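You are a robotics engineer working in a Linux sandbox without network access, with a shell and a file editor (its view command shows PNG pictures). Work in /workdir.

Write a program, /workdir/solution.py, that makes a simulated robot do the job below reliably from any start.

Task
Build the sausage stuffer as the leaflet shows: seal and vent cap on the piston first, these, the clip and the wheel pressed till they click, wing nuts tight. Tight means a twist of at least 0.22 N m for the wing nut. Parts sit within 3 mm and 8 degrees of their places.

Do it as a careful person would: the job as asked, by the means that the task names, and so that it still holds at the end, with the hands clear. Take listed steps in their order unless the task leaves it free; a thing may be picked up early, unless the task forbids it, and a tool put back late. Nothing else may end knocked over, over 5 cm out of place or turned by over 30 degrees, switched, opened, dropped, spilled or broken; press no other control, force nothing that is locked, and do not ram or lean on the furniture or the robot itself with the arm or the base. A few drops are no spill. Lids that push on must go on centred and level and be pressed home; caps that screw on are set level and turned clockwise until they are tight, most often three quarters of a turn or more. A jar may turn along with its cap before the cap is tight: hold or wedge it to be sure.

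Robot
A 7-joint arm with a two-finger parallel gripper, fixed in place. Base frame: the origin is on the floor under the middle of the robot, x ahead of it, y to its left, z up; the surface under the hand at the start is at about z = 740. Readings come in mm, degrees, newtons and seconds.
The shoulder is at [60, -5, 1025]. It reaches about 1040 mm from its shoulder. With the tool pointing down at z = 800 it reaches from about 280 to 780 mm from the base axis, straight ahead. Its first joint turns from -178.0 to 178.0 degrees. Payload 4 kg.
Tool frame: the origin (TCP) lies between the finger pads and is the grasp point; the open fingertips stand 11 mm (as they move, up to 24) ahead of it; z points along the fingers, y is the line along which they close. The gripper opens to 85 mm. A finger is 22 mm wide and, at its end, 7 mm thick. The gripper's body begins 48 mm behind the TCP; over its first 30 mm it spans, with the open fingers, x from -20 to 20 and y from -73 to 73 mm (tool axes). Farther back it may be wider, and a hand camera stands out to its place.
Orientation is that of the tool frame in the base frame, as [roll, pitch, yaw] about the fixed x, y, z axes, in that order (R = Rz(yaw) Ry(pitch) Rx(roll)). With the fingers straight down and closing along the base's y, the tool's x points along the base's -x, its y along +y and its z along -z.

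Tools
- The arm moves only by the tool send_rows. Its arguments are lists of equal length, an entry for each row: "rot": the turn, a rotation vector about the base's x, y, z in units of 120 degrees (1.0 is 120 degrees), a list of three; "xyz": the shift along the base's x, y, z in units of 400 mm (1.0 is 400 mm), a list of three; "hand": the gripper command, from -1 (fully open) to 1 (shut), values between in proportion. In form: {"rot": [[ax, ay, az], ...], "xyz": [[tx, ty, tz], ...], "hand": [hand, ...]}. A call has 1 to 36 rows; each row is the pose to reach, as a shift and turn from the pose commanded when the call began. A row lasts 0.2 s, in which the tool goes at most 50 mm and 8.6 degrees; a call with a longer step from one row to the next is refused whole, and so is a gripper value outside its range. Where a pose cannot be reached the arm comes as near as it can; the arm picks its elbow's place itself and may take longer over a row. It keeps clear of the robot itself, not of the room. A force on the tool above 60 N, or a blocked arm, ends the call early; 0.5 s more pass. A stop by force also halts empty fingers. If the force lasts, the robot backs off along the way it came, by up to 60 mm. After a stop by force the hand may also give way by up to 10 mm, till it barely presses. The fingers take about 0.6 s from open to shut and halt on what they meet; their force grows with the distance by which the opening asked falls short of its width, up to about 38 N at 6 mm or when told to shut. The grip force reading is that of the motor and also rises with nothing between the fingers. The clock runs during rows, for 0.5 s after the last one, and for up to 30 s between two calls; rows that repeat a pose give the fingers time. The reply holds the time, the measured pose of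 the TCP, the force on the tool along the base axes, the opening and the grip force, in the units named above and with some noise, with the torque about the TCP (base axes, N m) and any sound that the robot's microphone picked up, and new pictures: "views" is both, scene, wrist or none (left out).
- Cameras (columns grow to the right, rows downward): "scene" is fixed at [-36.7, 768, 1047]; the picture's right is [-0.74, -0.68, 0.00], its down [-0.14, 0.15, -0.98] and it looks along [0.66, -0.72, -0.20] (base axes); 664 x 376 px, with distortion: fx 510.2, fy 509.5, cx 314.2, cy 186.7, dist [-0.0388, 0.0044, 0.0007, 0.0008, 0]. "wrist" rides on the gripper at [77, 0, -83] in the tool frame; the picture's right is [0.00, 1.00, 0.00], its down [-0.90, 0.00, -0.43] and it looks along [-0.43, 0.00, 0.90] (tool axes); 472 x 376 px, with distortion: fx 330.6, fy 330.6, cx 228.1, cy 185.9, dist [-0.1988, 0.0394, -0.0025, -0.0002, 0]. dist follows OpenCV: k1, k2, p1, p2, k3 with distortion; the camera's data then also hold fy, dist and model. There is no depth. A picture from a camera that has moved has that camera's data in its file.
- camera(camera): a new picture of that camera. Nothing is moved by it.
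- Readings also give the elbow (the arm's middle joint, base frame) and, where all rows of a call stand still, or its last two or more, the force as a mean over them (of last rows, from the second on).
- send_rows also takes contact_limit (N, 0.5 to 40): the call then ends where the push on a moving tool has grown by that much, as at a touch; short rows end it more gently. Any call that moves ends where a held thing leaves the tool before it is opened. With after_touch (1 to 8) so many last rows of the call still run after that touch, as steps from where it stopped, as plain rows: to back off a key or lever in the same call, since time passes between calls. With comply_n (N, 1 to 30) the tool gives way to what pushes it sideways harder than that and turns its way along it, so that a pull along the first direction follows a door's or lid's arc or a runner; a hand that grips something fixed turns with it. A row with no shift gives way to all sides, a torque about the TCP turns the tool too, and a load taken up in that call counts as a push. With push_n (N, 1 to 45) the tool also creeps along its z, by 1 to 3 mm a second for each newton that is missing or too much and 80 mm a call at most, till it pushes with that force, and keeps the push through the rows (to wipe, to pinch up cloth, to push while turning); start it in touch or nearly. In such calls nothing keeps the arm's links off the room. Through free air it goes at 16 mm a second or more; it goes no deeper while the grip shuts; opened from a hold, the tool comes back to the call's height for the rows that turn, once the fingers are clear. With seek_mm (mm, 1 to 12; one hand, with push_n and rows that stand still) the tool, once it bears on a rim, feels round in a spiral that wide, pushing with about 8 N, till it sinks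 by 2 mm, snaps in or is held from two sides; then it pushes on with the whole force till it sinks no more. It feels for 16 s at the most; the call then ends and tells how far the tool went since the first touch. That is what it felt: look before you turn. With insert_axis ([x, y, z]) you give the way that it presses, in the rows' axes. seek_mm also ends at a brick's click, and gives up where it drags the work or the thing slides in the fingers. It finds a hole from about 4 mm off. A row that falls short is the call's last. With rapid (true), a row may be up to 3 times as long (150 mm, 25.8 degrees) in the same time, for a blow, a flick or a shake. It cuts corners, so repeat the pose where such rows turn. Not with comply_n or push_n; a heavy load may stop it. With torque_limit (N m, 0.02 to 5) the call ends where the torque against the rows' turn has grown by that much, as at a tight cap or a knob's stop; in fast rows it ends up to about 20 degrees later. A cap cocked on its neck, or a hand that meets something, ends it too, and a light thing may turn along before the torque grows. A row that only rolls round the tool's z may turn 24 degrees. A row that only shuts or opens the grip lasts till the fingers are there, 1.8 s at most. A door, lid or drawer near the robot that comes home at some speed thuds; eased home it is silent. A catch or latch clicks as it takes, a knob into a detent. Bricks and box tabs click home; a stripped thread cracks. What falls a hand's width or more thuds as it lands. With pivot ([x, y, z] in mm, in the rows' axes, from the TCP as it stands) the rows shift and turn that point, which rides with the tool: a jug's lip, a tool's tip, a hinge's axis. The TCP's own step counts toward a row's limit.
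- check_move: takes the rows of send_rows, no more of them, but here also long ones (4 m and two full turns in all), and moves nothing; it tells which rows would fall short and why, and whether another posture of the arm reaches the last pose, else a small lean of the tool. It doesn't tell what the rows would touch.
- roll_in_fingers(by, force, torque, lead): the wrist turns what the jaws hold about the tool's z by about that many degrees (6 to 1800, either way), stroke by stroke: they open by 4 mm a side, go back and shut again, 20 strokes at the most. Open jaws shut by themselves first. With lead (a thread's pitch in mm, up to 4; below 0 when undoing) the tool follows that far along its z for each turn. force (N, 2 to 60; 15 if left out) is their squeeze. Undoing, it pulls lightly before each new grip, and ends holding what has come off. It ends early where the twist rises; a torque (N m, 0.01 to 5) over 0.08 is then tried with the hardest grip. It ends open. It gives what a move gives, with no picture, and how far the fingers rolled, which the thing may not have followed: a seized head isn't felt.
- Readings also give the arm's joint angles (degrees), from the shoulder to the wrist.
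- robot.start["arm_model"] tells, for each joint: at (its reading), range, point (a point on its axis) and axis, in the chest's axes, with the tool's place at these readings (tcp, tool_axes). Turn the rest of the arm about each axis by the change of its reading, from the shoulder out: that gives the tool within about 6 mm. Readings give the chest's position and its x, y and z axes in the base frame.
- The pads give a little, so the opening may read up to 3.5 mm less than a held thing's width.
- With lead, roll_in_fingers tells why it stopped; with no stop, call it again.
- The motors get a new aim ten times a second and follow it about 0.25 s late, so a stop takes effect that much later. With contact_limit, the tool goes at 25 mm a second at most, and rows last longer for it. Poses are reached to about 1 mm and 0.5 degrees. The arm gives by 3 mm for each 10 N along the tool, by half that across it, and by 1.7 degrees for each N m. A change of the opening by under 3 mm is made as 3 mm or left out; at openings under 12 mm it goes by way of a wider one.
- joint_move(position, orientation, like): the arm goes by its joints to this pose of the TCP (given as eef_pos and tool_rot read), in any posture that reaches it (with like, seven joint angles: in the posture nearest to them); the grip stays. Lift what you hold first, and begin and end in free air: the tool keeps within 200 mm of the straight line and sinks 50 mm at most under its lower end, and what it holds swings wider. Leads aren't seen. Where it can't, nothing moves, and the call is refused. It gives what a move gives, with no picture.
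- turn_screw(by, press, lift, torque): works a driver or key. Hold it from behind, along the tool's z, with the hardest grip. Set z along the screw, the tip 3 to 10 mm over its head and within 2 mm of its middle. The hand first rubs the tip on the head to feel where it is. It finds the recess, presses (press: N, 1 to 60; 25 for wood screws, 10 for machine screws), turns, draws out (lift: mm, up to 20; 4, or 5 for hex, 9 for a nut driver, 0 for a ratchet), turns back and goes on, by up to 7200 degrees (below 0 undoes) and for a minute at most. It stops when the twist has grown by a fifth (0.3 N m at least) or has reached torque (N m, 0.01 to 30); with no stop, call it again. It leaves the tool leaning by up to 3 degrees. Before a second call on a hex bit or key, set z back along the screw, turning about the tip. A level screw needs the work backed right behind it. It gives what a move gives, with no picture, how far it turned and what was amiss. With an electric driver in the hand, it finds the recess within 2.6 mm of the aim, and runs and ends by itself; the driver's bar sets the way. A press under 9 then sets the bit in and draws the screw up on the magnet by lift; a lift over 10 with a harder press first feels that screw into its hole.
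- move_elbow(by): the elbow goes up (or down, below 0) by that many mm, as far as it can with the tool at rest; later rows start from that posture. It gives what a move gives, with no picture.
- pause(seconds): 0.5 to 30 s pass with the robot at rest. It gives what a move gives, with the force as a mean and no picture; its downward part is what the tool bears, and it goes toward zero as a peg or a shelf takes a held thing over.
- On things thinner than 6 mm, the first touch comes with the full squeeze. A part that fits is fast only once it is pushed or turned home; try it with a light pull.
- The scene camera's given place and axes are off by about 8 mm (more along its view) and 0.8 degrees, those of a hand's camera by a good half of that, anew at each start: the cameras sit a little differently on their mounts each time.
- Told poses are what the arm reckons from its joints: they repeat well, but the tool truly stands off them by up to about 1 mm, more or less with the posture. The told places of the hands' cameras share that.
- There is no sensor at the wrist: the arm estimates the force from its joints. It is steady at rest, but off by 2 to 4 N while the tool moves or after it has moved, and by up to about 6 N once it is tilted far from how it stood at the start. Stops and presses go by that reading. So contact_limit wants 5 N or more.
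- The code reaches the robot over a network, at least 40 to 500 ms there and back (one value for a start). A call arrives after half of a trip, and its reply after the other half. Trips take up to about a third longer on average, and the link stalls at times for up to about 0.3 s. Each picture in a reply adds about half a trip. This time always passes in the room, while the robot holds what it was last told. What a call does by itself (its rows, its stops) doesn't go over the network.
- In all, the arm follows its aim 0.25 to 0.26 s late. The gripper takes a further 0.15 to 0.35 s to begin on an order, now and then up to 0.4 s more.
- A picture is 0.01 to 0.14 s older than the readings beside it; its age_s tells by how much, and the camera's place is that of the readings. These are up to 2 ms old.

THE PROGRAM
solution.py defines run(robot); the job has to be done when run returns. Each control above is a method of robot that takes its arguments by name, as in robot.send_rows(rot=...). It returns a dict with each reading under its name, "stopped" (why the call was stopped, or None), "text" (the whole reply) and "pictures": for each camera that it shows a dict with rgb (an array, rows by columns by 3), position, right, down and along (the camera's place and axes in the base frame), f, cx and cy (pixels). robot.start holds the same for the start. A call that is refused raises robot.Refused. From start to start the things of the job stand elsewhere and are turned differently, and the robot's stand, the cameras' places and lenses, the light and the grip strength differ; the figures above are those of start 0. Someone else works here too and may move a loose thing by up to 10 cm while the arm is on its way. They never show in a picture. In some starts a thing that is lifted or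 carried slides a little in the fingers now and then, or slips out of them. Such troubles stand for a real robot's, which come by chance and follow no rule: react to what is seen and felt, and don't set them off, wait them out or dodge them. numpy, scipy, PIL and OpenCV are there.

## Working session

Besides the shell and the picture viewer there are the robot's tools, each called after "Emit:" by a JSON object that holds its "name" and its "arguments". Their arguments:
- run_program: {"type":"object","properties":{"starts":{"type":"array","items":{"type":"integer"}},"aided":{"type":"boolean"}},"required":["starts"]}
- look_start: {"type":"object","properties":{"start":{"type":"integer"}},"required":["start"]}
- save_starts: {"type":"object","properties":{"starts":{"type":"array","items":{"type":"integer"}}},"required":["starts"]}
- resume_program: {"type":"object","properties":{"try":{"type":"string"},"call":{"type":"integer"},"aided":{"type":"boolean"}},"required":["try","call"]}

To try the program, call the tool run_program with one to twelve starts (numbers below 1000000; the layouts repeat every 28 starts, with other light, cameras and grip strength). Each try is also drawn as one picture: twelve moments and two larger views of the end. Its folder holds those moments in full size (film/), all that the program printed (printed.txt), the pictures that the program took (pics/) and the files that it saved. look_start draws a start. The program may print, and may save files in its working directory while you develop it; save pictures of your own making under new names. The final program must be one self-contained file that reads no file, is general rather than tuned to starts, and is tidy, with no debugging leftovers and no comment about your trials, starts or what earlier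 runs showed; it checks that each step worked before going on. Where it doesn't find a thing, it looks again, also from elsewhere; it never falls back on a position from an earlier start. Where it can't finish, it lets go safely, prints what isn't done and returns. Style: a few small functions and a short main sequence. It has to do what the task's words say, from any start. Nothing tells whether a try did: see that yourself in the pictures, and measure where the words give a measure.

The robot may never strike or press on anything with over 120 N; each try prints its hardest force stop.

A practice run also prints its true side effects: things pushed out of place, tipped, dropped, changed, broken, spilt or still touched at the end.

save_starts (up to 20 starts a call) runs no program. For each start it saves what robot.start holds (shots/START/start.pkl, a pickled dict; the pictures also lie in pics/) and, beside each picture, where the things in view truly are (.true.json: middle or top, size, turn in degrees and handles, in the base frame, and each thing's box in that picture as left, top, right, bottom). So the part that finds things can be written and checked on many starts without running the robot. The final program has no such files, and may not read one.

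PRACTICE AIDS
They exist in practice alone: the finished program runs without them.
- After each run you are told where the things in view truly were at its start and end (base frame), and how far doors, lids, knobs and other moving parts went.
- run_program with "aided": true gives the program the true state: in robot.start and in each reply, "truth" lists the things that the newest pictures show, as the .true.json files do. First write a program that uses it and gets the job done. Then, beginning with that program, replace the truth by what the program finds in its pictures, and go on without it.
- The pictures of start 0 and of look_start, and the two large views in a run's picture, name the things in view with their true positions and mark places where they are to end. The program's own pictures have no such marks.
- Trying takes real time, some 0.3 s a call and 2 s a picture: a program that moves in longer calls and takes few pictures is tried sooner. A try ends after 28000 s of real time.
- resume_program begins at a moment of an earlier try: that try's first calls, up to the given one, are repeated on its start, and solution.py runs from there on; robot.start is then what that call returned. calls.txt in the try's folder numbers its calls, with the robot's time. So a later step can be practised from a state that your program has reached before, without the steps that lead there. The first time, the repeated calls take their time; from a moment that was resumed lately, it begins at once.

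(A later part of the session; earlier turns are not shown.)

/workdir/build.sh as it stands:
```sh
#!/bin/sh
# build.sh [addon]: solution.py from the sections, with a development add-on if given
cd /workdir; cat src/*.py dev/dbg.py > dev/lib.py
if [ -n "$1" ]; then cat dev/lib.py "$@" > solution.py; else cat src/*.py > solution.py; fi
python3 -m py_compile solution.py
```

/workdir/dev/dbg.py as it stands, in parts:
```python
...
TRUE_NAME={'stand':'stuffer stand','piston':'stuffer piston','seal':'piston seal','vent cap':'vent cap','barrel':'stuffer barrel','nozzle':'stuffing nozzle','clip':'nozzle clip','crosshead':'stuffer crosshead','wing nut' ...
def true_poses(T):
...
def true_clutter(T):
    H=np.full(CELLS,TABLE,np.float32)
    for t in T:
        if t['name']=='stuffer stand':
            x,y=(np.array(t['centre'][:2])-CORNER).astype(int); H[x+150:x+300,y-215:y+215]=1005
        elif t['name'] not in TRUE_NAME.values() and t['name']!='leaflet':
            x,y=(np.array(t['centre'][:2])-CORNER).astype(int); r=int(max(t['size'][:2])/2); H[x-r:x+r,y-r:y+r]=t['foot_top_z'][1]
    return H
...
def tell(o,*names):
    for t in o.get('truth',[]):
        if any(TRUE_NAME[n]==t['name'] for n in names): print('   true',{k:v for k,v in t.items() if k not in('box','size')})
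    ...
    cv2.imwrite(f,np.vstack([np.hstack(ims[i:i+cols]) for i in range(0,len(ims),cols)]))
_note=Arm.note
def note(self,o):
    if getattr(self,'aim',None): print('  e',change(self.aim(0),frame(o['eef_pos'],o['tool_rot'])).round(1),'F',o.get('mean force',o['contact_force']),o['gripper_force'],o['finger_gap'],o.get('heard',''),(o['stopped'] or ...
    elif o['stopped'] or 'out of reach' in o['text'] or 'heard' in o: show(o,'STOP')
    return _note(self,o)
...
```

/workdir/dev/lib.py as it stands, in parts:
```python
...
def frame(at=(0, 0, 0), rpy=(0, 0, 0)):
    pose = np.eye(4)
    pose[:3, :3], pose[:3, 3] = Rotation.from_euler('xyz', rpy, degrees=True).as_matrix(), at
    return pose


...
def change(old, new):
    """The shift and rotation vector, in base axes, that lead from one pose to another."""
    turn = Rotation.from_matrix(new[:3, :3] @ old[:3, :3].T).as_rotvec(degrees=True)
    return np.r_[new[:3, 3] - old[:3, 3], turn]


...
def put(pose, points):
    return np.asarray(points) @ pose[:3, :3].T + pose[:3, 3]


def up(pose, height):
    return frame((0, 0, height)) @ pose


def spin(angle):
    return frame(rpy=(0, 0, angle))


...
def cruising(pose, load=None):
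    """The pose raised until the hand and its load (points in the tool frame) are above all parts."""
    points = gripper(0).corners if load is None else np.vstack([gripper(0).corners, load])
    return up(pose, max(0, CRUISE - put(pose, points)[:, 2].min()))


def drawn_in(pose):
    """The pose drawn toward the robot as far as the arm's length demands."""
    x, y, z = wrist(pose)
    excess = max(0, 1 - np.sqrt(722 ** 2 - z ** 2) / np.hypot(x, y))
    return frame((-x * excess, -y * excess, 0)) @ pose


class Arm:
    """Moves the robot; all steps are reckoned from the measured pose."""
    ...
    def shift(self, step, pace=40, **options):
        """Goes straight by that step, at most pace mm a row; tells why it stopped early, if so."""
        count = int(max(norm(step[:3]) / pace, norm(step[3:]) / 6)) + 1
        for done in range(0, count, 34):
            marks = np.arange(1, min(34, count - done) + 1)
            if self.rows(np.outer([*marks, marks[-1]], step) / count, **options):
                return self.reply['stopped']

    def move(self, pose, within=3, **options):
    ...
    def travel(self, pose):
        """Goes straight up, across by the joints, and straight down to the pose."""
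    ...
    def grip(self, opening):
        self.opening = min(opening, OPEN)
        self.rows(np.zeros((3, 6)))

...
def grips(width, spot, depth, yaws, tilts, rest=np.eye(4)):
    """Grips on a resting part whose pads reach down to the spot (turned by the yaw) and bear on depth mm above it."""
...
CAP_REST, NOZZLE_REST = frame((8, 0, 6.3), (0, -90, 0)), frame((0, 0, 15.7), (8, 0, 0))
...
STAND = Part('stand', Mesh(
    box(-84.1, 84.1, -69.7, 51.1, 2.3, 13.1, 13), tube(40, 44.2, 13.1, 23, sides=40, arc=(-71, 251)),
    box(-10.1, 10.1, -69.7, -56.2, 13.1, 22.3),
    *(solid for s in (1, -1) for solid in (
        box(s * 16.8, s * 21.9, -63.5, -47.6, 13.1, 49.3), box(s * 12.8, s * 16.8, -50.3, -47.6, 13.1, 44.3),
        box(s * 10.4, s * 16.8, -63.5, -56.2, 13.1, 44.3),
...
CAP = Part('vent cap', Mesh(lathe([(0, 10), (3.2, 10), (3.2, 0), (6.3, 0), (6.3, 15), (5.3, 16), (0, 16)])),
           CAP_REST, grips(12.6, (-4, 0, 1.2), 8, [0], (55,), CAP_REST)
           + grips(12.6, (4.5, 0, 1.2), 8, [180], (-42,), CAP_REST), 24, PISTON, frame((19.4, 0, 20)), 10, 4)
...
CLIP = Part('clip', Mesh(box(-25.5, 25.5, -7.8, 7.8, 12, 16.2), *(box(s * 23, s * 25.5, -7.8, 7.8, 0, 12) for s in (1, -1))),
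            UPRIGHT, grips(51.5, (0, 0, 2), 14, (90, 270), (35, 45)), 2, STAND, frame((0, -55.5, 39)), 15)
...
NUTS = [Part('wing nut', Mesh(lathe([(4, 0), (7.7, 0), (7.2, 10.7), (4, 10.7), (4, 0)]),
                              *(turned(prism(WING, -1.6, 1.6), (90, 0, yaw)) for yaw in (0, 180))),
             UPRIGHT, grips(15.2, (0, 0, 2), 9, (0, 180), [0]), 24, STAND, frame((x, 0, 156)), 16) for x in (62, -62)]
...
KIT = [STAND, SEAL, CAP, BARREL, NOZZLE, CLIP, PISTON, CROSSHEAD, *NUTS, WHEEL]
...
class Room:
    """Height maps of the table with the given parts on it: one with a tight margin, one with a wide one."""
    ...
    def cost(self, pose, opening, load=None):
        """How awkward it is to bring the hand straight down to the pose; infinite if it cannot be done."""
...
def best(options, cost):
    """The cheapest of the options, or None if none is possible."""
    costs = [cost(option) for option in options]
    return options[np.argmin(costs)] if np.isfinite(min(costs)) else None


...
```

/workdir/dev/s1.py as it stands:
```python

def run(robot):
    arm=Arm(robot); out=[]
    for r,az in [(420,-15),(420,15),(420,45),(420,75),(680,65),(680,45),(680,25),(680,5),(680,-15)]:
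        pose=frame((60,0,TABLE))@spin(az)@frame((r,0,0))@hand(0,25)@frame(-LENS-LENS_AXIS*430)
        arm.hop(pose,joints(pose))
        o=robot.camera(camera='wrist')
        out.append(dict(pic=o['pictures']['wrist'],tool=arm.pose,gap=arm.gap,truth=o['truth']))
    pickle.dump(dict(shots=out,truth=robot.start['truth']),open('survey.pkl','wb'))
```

View /workdir/tmp/a.png

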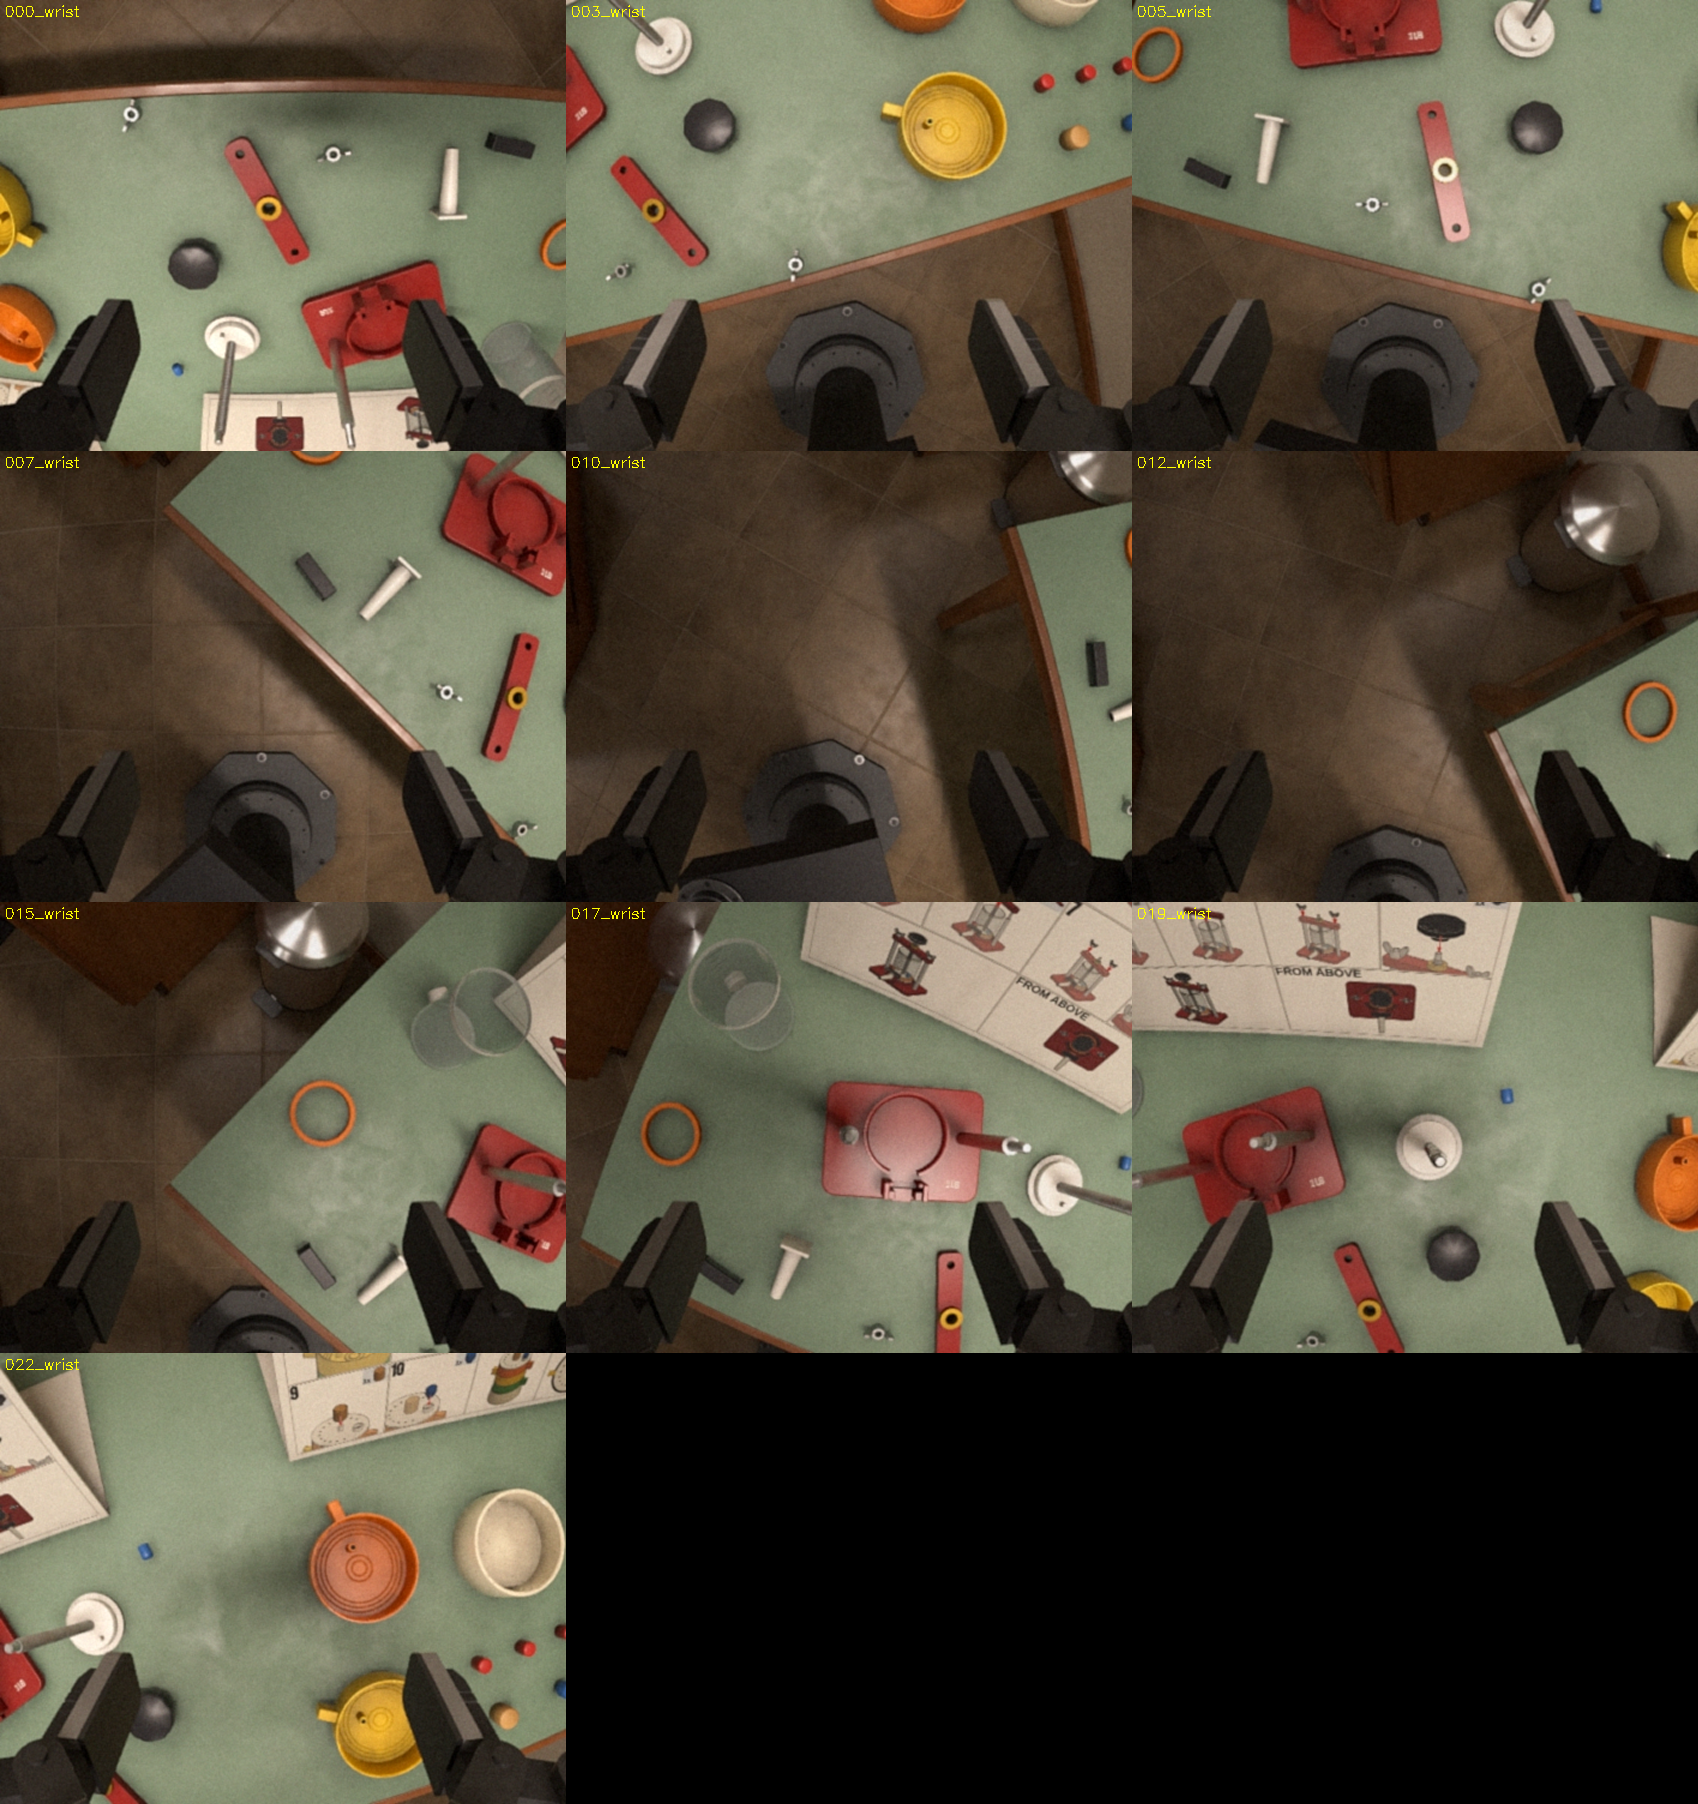

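```bash
cd /workdir; sed -i 's/for r,az in .*:/for r,az in [(460,-15),(460,10),(460,35),(460,58),(700,50),(700,33),(700,16),(700,-1),(700,-18)]:/' dev/s1.py; ./build.sh dev/s1.py
```

```text
(no output)
```

Emit:
{"name": "run_program", "arguments": {"starts": [33,34,36,38,41,42,45,48,53,55], "aided": true}}

```text
start 33: the program ran to its end; ended at 30 s after 18 calls; force stops 0; side effects: none; picture: runs/019_start33/film.png
truly, at the start (base frame, mm): stuffer stand middle [642.0, 224.0, 824.0], turned -64.0 degrees; stuffer barrel middle [673.0, 435.0, 797.0], turned -150.0 degrees; stuffing nozzle middle [521.0, 303.0, 751.0], turned -57.0 degrees; stuffer piston middle [569.0, 49.0, 822.0], turned 44.0 degrees; stuffer crosshead middle [485.0, 107.0, 751.0], turned 30.0 degrees; nozzle clip middle [440.0, 414.0, 748.0], turned -132.0 degrees; piston seal middle [531.0, 453.0, 745.0], turned 34.0 degrees; vent cap middle [451.0, -5.0, 746.0], turned -66.0 degrees; wing nut middle [486.0, 398.0, 750.0], turned 131.0 degrees; wing nut middle [445.0, 225.0, 750.0], turned 84.0 degrees; hand wheel middle [661.0, -24.0, 752.0], turned 133.0 degrees; yellow sprouting tier middle [502.0, -204.0, 761.0], turned 61.0 degrees; orange sprouting tier middle [677.0, -229.0, 761.0], turned 11.0 degrees; siphon cap middle [524.0, -343.0, 751.0], turned -89.0 degrees; wooden lid knob middle [454.0, -359.0, 754.0], turned -89.0 degrees
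truly, at the end (base frame, mm): stuffer stand middle [642.0, 224.0, 824.0], turned -64.0 degrees; stuffer barrel middle [673.0, 435.0, 797.0], turned -150.0 degrees; stuffing nozzle middle [521.0, 303.0, 751.0], turned -57.0 degrees; stuffer piston middle [569.0, 49.0, 822.0], turned 44.0 degrees; stuffer crosshead middle [485.0, 107.0, 751.0], turned 30.0 degrees; nozzle clip middle [440.0, 414.0, 748.0], turned -132.0 degrees; piston seal middle [531.0, 453.0, 745.0], turned 34.0 degrees; vent cap middle [451.0, -5.0, 746.0], turned -66.0 degrees; wing nut middle [486.0, 398.0, 750.0], turned 131.0 degrees; wing nut middle [445.0, 225.0, 750.0], turned 84.0 degrees; hand wheel middle [661.0, -24.0, 752.0], turned 133.0 degrees; orange sprouting tier middle [677.0, -229.0, 761.0], turned 11.0 degrees; leaflet middle [898.0, -397.0, 873.0], turned -89.0 degrees; yellow sprouting tier middle [502.0, -204.0, 761.0], turned 61.0 degrees; sprouter catch bowl middle [649.0, -401.0, 765.0], turned -89.0 degrees; siphon cap middle [524.0, -403.0, 751.0], turned -89.0 degrees

start 34: the program ran to its end; ended at 29 s after 18 calls; force stops 0; side effects: none; picture: runs/019_start34/film.png
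truly, at the start (base frame, mm): stuffer stand middle [598.0, 317.0, 824.0], turned -117.0 degrees; stuffer barrel middle [643.0, 524.0, 797.0], turned -48.0 degrees; stuffing nozzle middle [445.0, 473.0, 751.0], turned -71.0 degrees; stuffer piston middle [654.0, 154.0, 822.0], turned -134.0 degrees; stuffer crosshead middle [536.0, 122.0, 751.0], turned -77.0 degrees; nozzle clip middle [420.0, 588.0, 748.0], turned -108.0 degrees; piston seal middle [561.0, 614.0, 745.0], turned -19.0 degrees; vent cap middle [419.0, 216.0, 746.0], turned -156.0 degrees; wing nut middle [484.0, 547.0, 750.0], turned 9.0 degrees; wing nut middle [583.0, 14.0, 750.0], turned -166.0 degrees; hand wheel middle [403.0, 292.0, 752.0], turned -169.0 degrees
truly, at the end (base frame, mm): stuffer stand middle [598.0, 317.0, 824.0], turned -117.0 degrees; stuffer barrel middle [643.0, 524.0, 797.0], turned -48.0 degrees; stuffing nozzle middle [445.0, 473.0, 751.0], turned -71.0 degrees; stuffer piston middle [654.0, 154.0, 822.0], turned -134.0 degrees; stuffer crosshead middle [536.0, 122.0, 751.0], turned -77.0 degrees; nozzle clip middle [420.0, 588.0, 748.0], turned -108.0 degrees; piston seal middle [561.0, 614.0, 745.0], turned -19.0 degrees; vent cap middle [419.0, 216.0, 746.0], turned -156.0 degrees; wing nut middle [484.0, 547.0, 750.0], turned 9.0 degrees; wing nut middle [583.0, 14.0, 750.0], turned -166.0 degrees; hand wheel middle [403.0, 292.0, 752.0], turned -169.0 degrees; leaflet middle [863.0, -291.0, 873.0], turned -89.0 degrees; orange sprouting tier middle [641.0, -123.0, 761.0], turned 11.0 degrees; sprouter catch bowl middle [614.0, -295.0, 765.0], turned -89.0 degrees; siphon cap middle [488.0, -237.0, 751.0], turned -89.0 degrees; siphon cap middle [489.0,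 -297.0, 751.0], turned -89.0 degrees

start 36: the program ran to its end; ended at 29 s after 18 calls; force stops 0; side effects: none; picture: runs/019_start36/film.png
truly, at the start (base frame, mm): stuffer stand middle [577.0, 356.0, 824.0], turned -100.0 degrees; stuffer barrel middle [566.0, 596.0, 797.0], turned 3.0 degrees; stuffing nozzle middle [426.0, 408.0, 751.0], turned -65.0 degrees; stuffer piston middle [415.0, 105.0, 822.0], turned 55.0 degrees; stuffer crosshead middle [660.0, 160.0, 751.0], turned 144.0 degrees; nozzle clip middle [394.0, 502.0, 748.0], turned -42.0 degrees; piston seal middle [408.0, 260.0, 745.0], turned -86.0 degrees; vent cap middle [336.0, 62.0, 746.0], turned -162.0 degrees; wing nut middle [369.0, 357.0, 750.0], turned -83.0 degrees; wing nut middle [483.0, 187.0, 750.0], turned 43.0 degrees; hand wheel middle [564.0, 123.0, 752.0], turned -141.0 degrees; yellow sprouting tier middle [431.0, -63.0, 761.0], turned 61.0 degrees; orange sprouting tier middle [606.0, -87.0, 761.0], turned 11.0 degrees
truly, at the end (base frame, mm): stuffer stand middle [577.0, 356.0, 824.0], turned -100.0 degrees; stuffer barrel middle [566.0, 596.0, 797.0], turned 3.0 degrees; stuffing nozzle middle [426.0, 408.0, 751.0], turned -65.0 degrees; stuffer piston middle [415.0, 105.0, 822.0], turned 55.0 degrees; stuffer crosshead middle [660.0, 160.0, 751.0], turned 144.0 degrees; nozzle clip middle [394.0, 502.0, 748.0], turned -42.0 degrees; piston seal middle [408.0, 260.0, 745.0], turned -86.0 degrees; vent cap middle [336.0, 62.0, 746.0], turned -162.0 degrees; wing nut middle [369.0, 357.0, 750.0], turned -83.0 degrees; wing nut middle [483.0, 187.0, 750.0], turned 43.0 degrees; hand wheel middle [564.0, 123.0, 752.0], turned -141.0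 degrees; leaflet middle [827.0, -256.0, 873.0], turned -89.0 degrees; sprouter catch bowl middle [579.0, -259.0, 765.0], turned -89.0 degrees; orange sprouting tier middle [606.0, -87.0, 761.0], turned 11.0 degrees; green sprouting tier middle [611.0, -431.0, 761.0], turned -9.0 degrees; siphon cap middle [453.0, -201.0, 751.0], turned -89.0 degrees

start 38: the program ran to its end; ended at 28 s after 18 calls; force stops 0; side effects: none; picture: runs/019_start38/film.png
truly, at the start (base frame, mm): stuffer stand middle [657.0, 251.0, 824.0], turned -84.0 degrees; stuffer barrel middle [710.0, 470.0, 797.0], turned -72.0 degrees; stuffing nozzle middle [484.0, 321.0, 751.0], turned -79.0 degrees; stuffer piston middle [714.0, 71.0, 822.0], turned -134.0 degrees; stuffer crosshead middle [548.0, 16.0, 751.0], turned -141.0 degrees; nozzle clip middle [432.0, 258.0, 748.0], turned -86.0 degrees; piston seal middle [575.0, 512.0, 745.0], turned -41.0 degrees; vent cap middle [443.0, 390.0, 746.0], turned 145.0 degrees; wing nut middle [507.0, 206.0, 750.0], turned 122.0 degrees; wing nut middle [567.0, 405.0, 750.0], turned 36.0 degrees; hand wheel middle [777.0, -6.0, 752.0], turned 95.0 degrees
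truly, at the end (base frame, mm): stuffer stand middle [657.0, 251.0, 824.0], turned -84.0 degrees; stuffer barrel middle [710.0, 470.0, 797.0], turned -72.0 degrees; stuffing nozzle middle [484.0, 321.0, 751.0], turned -79.0 degrees; stuffer piston middle [714.0, 71.0, 822.0], turned -134.0 degrees; stuffer crosshead middle [548.0, 16.0, 751.0], turned -141.0 degrees; nozzle clip middle [432.0, 258.0, 748.0], turned -86.0 degrees; piston seal middle [575.0, 512.0, 745.0], turned -41.0 degrees; vent cap middle [443.0, 390.0, 746.0], turned 145.0 degrees; wing nut middle [507.0, 206.0, 750.0], turned 122.0 degrees; wing nut middle [567.0, 405.0, 750.0], turned 36.0 degrees; hand wheel middle [777.0, -6.0, 752.0], turned 95.0 degrees; orange sprouting tier middle [712.0, -193.0, 761.0], turned 11.0 degrees; sprouter catch bowl middle [685.0, -365.0, 765.0], turned -89.0 degrees; yellow sprouting tier middle [537.0, -169.0, 761.0], turned 61.0 degrees; siphon cap middle [559.0, -307.0, 751.0], turned -89.0 degrees; leaflet middle [933.0, -362.0, 873.0], turned -89.0 degrees

start 41: the program ran to its end; ended at 30 s after 18 calls; force stops 0; side effects: none; picture: runs/019_start41/film.png
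truly, at the start (base frame, mm): stuffer stand middle [676.0, 335.0, 824.0], turned -89.0 degrees; stuffer barrel middle [475.0, 519.0, 797.0], turned 113.0 degrees; stuffing nozzle middle [574.0, 465.0, 751.0], turned -85.0 degrees; stuffer piston middle [623.0, 49.0, 822.0], turned 27.0 degrees; stuffer crosshead middle [563.0, 187.0, 751.0], turned 176.0 degrees; nozzle clip middle [492.0, 409.0, 748.0], turned -102.0 degrees; piston seal middle [632.0, 588.0, 745.0], turned -40.0 degrees; vent cap middle [454.0, 286.0, 746.0], turned -75.0 degrees; wing nut middle [496.0, 319.0, 750.0], turned 117.0 degrees; wing nut middle [505.0, 84.0, 750.0], turned -17.0 degrees; hand wheel middle [719.0, 119.0, 752.0], turned -30.0 degrees
truly, at the end (base frame, mm): stuffer stand middle [676.0, 335.0, 824.0], turned -89.0 degrees; stuffer barrel middle [475.0, 519.0, 797.0], turned 113.0 degrees; stuffing nozzle middle [574.0, 465.0, 751.0], turned -85.0 degrees; stuffer piston middle [623.0, 49.0, 822.0], turned 27.0 degrees; stuffer crosshead middle [563.0, 187.0, 751.0], turned 176.0 degrees; nozzle clip middle [492.0, 409.0, 748.0], turned -102.0 degrees; piston seal middle [632.0, 588.0, 745.0], turned -40.0 degrees; vent cap middle [454.0, 286.0, 746.0], turned -75.0 degrees; wing nut middle [496.0, 319.0, 750.0], turned 117.0 degrees; wing nut middle [505.0, 84.0, 750.0], turned -17.0 degrees; hand wheel middle [719.0, 119.0, 752.0], turned -30.0 degrees; orange sprouting tier middle [712.0, -123.0, 761.0], turned 11.0 degrees; sprouter catch bowl middle [685.0, -295.0, 765.0], turned -89.0 degrees; siphon cap middle [559.0, -237.0, 751.0], turned -89.0 degrees; leaflet middle [933.0, -291.0, 873.0], turned -89.0 degrees; siphon cap middle [560.0, -297.0, 751.0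], turned -89.0 degrees

start 42: the program ran to its end; ended at 28 s after 18 calls; force stops 0; side effects: none; picture: runs/019_start42/film.png
truly, at the start (base frame, mm): stuffer stand middle [610.0, 423.0, 824.0], turned -71.0 degrees; stuffer barrel middle [593.0, 664.0, 797.0], turned 161.0 degrees; stuffing nozzle middle [423.0, 405.0, 751.0], turned -109.0 degrees; stuffer piston middle [619.0, 216.0, 822.0], turned -145.0 degrees; stuffer crosshead middle [478.0, 193.0, 751.0], turned -5.0 degrees; nozzle clip middle [388.0, 587.0, 748.0], turned -42.0 degrees; piston seal middle [428.0, 686.0, 745.0], turned -139.0 degrees; vent cap middle [548.0, 291.0, 746.0], turned 12.0 degrees; wing nut middle [484.0, 563.0, 750.0], turned 158.0 degrees; wing nut middle [727.0, 182.0, 750.0], turned -83.0 degrees; hand wheel middle [679.0, 137.0, 752.0], turned -127.0 degrees; yellow sprouting tier middle [466.0, -28.0, 761.0], turned 61.0 degrees; siphon cap middle [488.0, -166.0, 751.0], turned -89.0 degrees; wooden lid knob middle [418.0, -182.0, 754.0], turned -89.0 degrees; siphon cap middle [489.0, -226.0, 751.0], turned -89.0 degrees; orange sprouting tier middle [641.0, -52.0, 761.0], turned 11.0 degrees
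truly, at the end (base frame, mm): stuffer stand middle [610.0, 423.0, 824.0], turned -71.0 degrees; stuffer barrel middle [593.0, 664.0, 797.0], turned 161.0 degrees; stuffing nozzle middle [423.0, 405.0, 751.0], turned -109.0 degrees; stuffer piston middle [619.0, 216.0, 822.0], turned -145.0 degrees; stuffer crosshead middle [478.0, 193.0, 751.0], turned -5.0 degrees; nozzle clip middle [388.0, 587.0, 748.0], turned -42.0 degrees; piston seal middle [428.0, 686.0, 745.0], turned -139.0 degrees; vent cap middle [548.0, 291.0, 746.0], turned 12.0 degrees; wing nut middle [484.0, 563.0, 750.0], turned 158.0 degrees; wing nut middle [727.0, 182.0, 750.0], turned -83.0 degrees; hand wheel middle [679.0, 137.0, 752.0], turned -127.0 degrees; leaflet middle [863.0, -220.0, 873.0], turned -89.0 degrees; sprouter catch bowl middle [614.0, -224.0, 765.0], turned -89.0 degrees; orange sprouting tier middle [641.0, -52.0, 761.0], turned 11.0 degrees; green sprouting tier middle [646.0, -395.0, 761.0], turned -9.0 degrees; siphon cap middle [489.0, -226.0, 751.0], turned -89.0 degrees

start 45: the program ran to its end; ended at 32 s after 18 calls; force stops 0; side effects: none; picture: runs/019_start45/film.png
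truly, at the start (base frame, mm): stuffer stand middle [606.0, 194.0, 824.0], turned -89.0 degrees; stuffer barrel middle [634.0, 398.0, 797.0], turned -69.0 degrees; stuffing nozzle middle [411.0, 226.0, 751.0], turned -93.0 degrees; stuffer piston middle [650.0, -11.0, 822.0], turned -152.0 degrees; stuffer crosshead middle [437.0, 17.0, 751.0], turned -46.0 degrees; nozzle clip middle [395.0, 462.0, 748.0], turned -100.0 degrees; piston seal middle [483.0, 422.0, 745.0], turned -95.0 degrees; vent cap middle [358.0, 126.0, 746.0], turned -11.0 degrees; wing nut middle [475.0, 95.0, 750.0], turned -108.0 degrees; wing nut middle [391.0, 328.0, 750.0], turned 162.0 degrees; hand wheel middle [700.0, -118.0, 752.0], turned 58.0 degrees; leaflet middle [853.0, 197.0, 873.0], turned -89.0 degrees
truly, at the end (base frame, mm): stuffer stand middle [606.0, 194.0, 824.0], turned -89.0 degrees; stuffer barrel middle [634.0, 398.0, 797.0], turned -69.0 degrees; stuffing nozzle middle [411.0, 226.0, 751.0], turned -93.0 degrees; stuffer piston middle [650.0, -11.0, 822.0], turned -152.0 degrees; stuffer crosshead middle [437.0, 17.0, 751.0], turned -46.0 degrees; nozzle clip middle [395.0, 462.0, 748.0], turned -100.0 degrees; piston seal middle [483.0, 422.0, 745.0], turned -95.0 degrees; vent cap middle [358.0, 126.0, 746.0], turned -11.0 degrees; wing nut middle [475.0, 95.0, 750.0], turned -108.0 degrees; wing nut middle [391.0, 328.0, 750.0], turned 162.0 degrees; hand wheel middle [700.0, -118.0, 752.0], turned 58.0 degrees; orange sprouting tier middle [641.0, -264.0, 761.0], turned 11.0 degrees; leaflet middle [863.0, -432.0, 873.0], turned -89.0 degrees; yellow sprouting tier middle [466.0, -240.0, 761.0], turned 61.0 degrees; sprouter catch bowl middle [614.0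, -436.0, 765.0], turned -89.0 degrees; siphon cap middle [488.0, -378.0, 751.0], turned -89.0 degrees

start 48: the program ran to its end; ended at 34 s after 18 calls; force stops 0; side effects: none; picture: runs/019_start48/film.png
truly, at the start (base frame, mm): stuffer stand middle [630.0, 149.0, 824.0], turned -74.0 degrees; stuffer barrel middle [669.0, 354.0, 797.0], turned 131.0 degrees; stuffing nozzle middle [504.0, 273.0, 751.0], turned -73.0 degrees; stuffer piston middle [683.0, -1.0, 822.0], turned -149.0 degrees; stuffer crosshead middle [518.0, -67.0, 751.0], turned -77.0 degrees; nozzle clip middle [439.0, 318.0, 748.0], turned 53.0 degrees; piston seal middle [545.0, 397.0, 745.0], turned 51.0 degrees; vent cap middle [514.0, 54.0, 746.0], turned 50.0 degrees; wing nut middle [542.0, 19.0, 750.0], turned -40.0 degrees; wing nut middle [406.0, 363.0, 750.0], turned 176.0 degrees; hand wheel middle [765.0, -96.0, 752.0], turned 53.0 degrees; leaflet middle [889.0, 162.0, 873.0], turned -89.0 degrees
truly, at the end (base frame, mm): stuffer stand middle [630.0, 149.0, 824.0], turned -74.0 degrees; stuffer barrel middle [669.0, 354.0, 797.0], turned 131.0 degrees; stuffing nozzle middle [504.0, 273.0, 751.0], turned -73.0 degrees; stuffer piston middle [683.0, -1.0, 822.0], turned -149.0 degrees; stuffer crosshead middle [518.0, -67.0, 751.0], turned -77.0 degrees; nozzle clip middle [439.0, 318.0, 748.0], turned 53.0 degrees; piston seal middle [545.0, 397.0, 745.0], turned 51.0 degrees; vent cap middle [514.0, 54.0, 746.0], turned 50.0 degrees; wing nut middle [542.0, 19.0, 750.0], turned -40.0 degrees; wing nut middle [406.0, 363.0, 750.0], turned 176.0 degrees; hand wheel middle [765.0, -96.0, 752.0], turned 53.0 degrees; orange sprouting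 tier middle [677.0, -299.0, 761.0], turned 11.0 degrees; yellow sprouting tier middle [502.0, -275.0, 761.0], turned 61.0 degrees; leaflet middle [898.0, -468.0, 873.0], turned -89.0 degrees; sprouter catch bowl middle [650.0, -472.0, 765.0], turned -89.0 degrees; siphon cap middle [524.0, -413.0, 751.0], turned -89.0 degrees

start 53: the program ran to its end; ended at 25 s after 18 calls; force stops 0; side effects: none; picture: runs/019_start53/film.png
truly, at the start (base frame, mm): stuffer stand middle [712.0, 229.0, 824.0], turned -89.0 degrees; stuffer barrel middle [778.0, 443.0, 797.0], turned -58.0 degrees; stuffing nozzle middle [569.0, 325.0, 751.0], turned -97.0 degrees; stuffer piston middle [518.0, 187.0, 822.0], turned -28.0 degrees; stuffer crosshead middle [579.0, 55.0, 751.0], turned 46.0 degrees; nozzle clip middle [496.0, 491.0, 748.0], turned 93.0 degrees; piston seal middle [620.0, 460.0, 745.0], turned 74.0 degrees; vent cap middle [499.0, 362.0, 746.0], turned 167.0 degrees; wing nut middle [671.0, 377.0, 750.0], turned -116.0 degrees; wing nut middle [459.0, 33.0, 750.0], turned 51.0 degrees; hand wheel middle [772.0, -57.0, 752.0], turned 46.0 degrees
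truly, at the end (base frame, mm): stuffer stand middle [712.0, 229.0, 824.0], turned -89.0 degrees; stuffer barrel middle [778.0, 443.0, 797.0], turned -58.0 degrees; stuffing nozzle middle [569.0, 325.0, 751.0], turned -97.0 degrees; stuffer piston middle [518.0, 187.0, 822.0], turned -28.0 degrees; stuffer crosshead middle [579.0, 55.0, 751.0], turned 46.0 degrees; nozzle clip middle [496.0, 491.0, 748.0], turned 93.0 degrees; piston seal middle [620.0, 460.0, 745.0], turned 74.0 degrees; vent cap middle [499.0, 362.0, 746.0], turned 167.0 degrees; wing nut middle [671.0, 377.0, 750.0], turned -116.0 degrees; wing nut middle [459.0, 33.0, 750.0], turned 51.0 degrees; hand wheel middle [772.0, -57.0, 752.0], turned 46.0 degrees; orange sprouting tier middle [747.0, -229.0, 761.0], turned 11.0 degrees; yellow sprouting tier middle [572.0, -204.0, 761.0], turned 61.0 degrees; siphon cap middle [594.0, -343.0, 751.0], turned -89.0 degrees; sprouter catch bowl middle [720.0, -401.0, 765.0], turned -89.0 degrees; siphon cap middle [595.0, -403.0, 751.0], turned -89.0 degrees

start 55: the program ran to its end; ended at 25 s after 18 calls; force stops 0; side effects: none; picture: runs/019_start55/film.png
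truly, at the start (base frame, mm): stuffer stand middle [612.0, 355.0, 824.0], turned -99.0 degrees; stuffer barrel middle [660.0, 596.0, 797.0], turned -72.0 degrees; stuffing nozzle middle [438.0, 424.0, 751.0], turned -68.0 degrees; stuffer piston middle [434.0, 281.0, 822.0], turned -147.0 degrees; stuffer crosshead middle [442.0, 119.0, 751.0], turned 120.0 degrees; nozzle clip middle [443.0, 605.0, 748.0], turned -110.0 degrees; piston seal middle [492.0, 540.0, 745.0], turned -42.0 degrees; vent cap middle [584.0, 94.0, 746.0], turned -16.0 degrees; wing nut middle [400.0, 509.0, 750.0], turned 56.0 degrees; wing nut middle [361.0, 437.0, 750.0], turned -59.0 degrees; hand wheel middle [678.0, 123.0, 752.0], turned -102.0 degrees
truly, at the end (base frame, mm): stuffer stand middle [612.0, 355.0, 824.0], turned -99.0 degrees; stuffer barrel middle [660.0, 596.0, 797.0], turned -72.0 degrees; stuffing nozzle middle [438.0, 424.0, 751.0], turned -68.0 degrees; stuffer piston middle [434.0, 281.0, 822.0], turned -147.0 degrees; stuffer crosshead middle [442.0, 119.0, 751.0], turned 120.0 degrees; nozzle clip middle [443.0, 605.0, 748.0], turned -110.0 degrees; piston seal middle [492.0, 540.0, 745.0], turned -42.0 degrees; vent cap middle [584.0, 94.0, 746.0], turned -16.0 degrees; wing nut middle [400.0, 509.0, 750.0], turned 56.0 degrees; wing nut middle [361.0, 437.0, 750.0], turned -59.0 degrees; hand wheel middle [678.0, 123.0, 752.0], turned -102.0 degrees; leaflet middle [863.0, -291.0, 873.0], turned -89.0 degrees; orange sprouting tier middle [641.0, -123.0, 761.0], turned 11.0 degrees; sprouter catch bowl middle [614.0, -295.0, 765.0], turned -89.0 degrees; siphon cap middle [488.0, -237.0, 751.0], turned -89.0 degrees; siphon cap middle [489.0, -297.0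, 751.0], turned -89.0 degrees
```

```bash
cd /workdir; cat > dev/s2.py <<'E'

import warnings; warnings.simplefilter('ignore')
EXTRA={CAP:grips(12.6,(0,0,1.5),9,(0,180),(0,20,40),CAP_REST),CLIP:grips(15.6,(0,0,3),13,(0,180),(0,20,40))+grips(51.5,(0,0,2),14,(90,270),(0,15))}
def run(robot):
    arm=Arm(robot); T=robot.start['truth']; P=true_poses(T); C=true_clutter(T)
    for part in KIT[1:]:
        if part not in P: continue
        try:
            room=Room(C,{p:t for p,t in P.items() if p is not part})
            g=best(part.grips+EXTRA.get(part,[]),lambda g:room.cost(P[part]@g.pose,min(85,g.width+14))+g.cost)
            if g is None: continue
            arm.grip(g.width+16); arm.travel(up(P[part]@g.pose,40))
            o=robot.camera(camera='wrist'); N=true_poses(o['truth'])
            if part not in NUTS and part in N and norm(N[part][:3,3]-P[part][:3,3])>5:
                print('MOVED',part.name,change(P[part],N[part]).round()); continue
            arm.move(P[part]@g.pose,contact_limit=15); arm.grip(max(0,g.width-8)); G=arm.pose; t0=arm.reply['t']
            arm.load=put(inv(g.pose),part.mesh.corners)
            arm.move(up(G,30))
            a=np.degrees(np.arctan2(P[STAND][1,3],P[STAND][0,3]-60)-np.arctan2(G[1,3],G[0,3]-60))
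            arm.travel(cruising(frame((60,0,0))@spin(a)@frame((-60,0,0))@drawn_in(cruising(G,arm.load)),arm.load))
            arm.travel(up(G,10)); o=robot.camera(camera='wrist')
            t=[t for t in o['truth'] if t['name']==TRUE_NAME[part.name]]; t0_=[t for t in T if t['name']==TRUE_NAME[part.name]]
            if t and part not in NUTS:
                d=np.subtract(t[0]['centre'],t0_[0]['centre'])-(0,0,10)
                if norm(d)>2.5 or abs(t[0]['tilt']-t0_[0]['tilt'])>3: print('SLID',part.name,d,t[0]['tilt'],t0_[0]['tilt'])
            arm.move(G,contact_limit=6) if 0 else arm.shift(change(arm.pose,G),contact_limit=6); arm.load=None; arm.grip(g.width+12); arm.move(up(arm.pose,30))
        except Trouble as e:
            print('TROUBLE',part.name,e,'dt %.1f'%(arm.reply['t']-t0),arm.pose[:3,3].round(),arm.reply.get('heard'),'from',P[part][:3,3].round()); arm.load=None
            robot.pause(seconds=3); o=robot.camera(camera='scene'); tell(o,part.name)
            if not any(t['name']==TRUE_NAME[part.name] for t in o['truth']): print('   not in view')
        except robot.Refused as e: print('REFUSED',part.name,str(e)[:100]); return
E
sed -i "s/    elif o\['stopped'\] or 'out of reach' in o\['text'\] or 'heard' in o: show(o,'STOP')/    elif LOUD and (o['stopped'] or 'out of reach' in o['text'] or 'heard' in o): show(o,'STOP')/; s/^_note=Arm.note/LOUD=False; _note=Arm.note/" dev/dbg.py; ./build.sh dev/s2.py
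```

```text
(no output)
```

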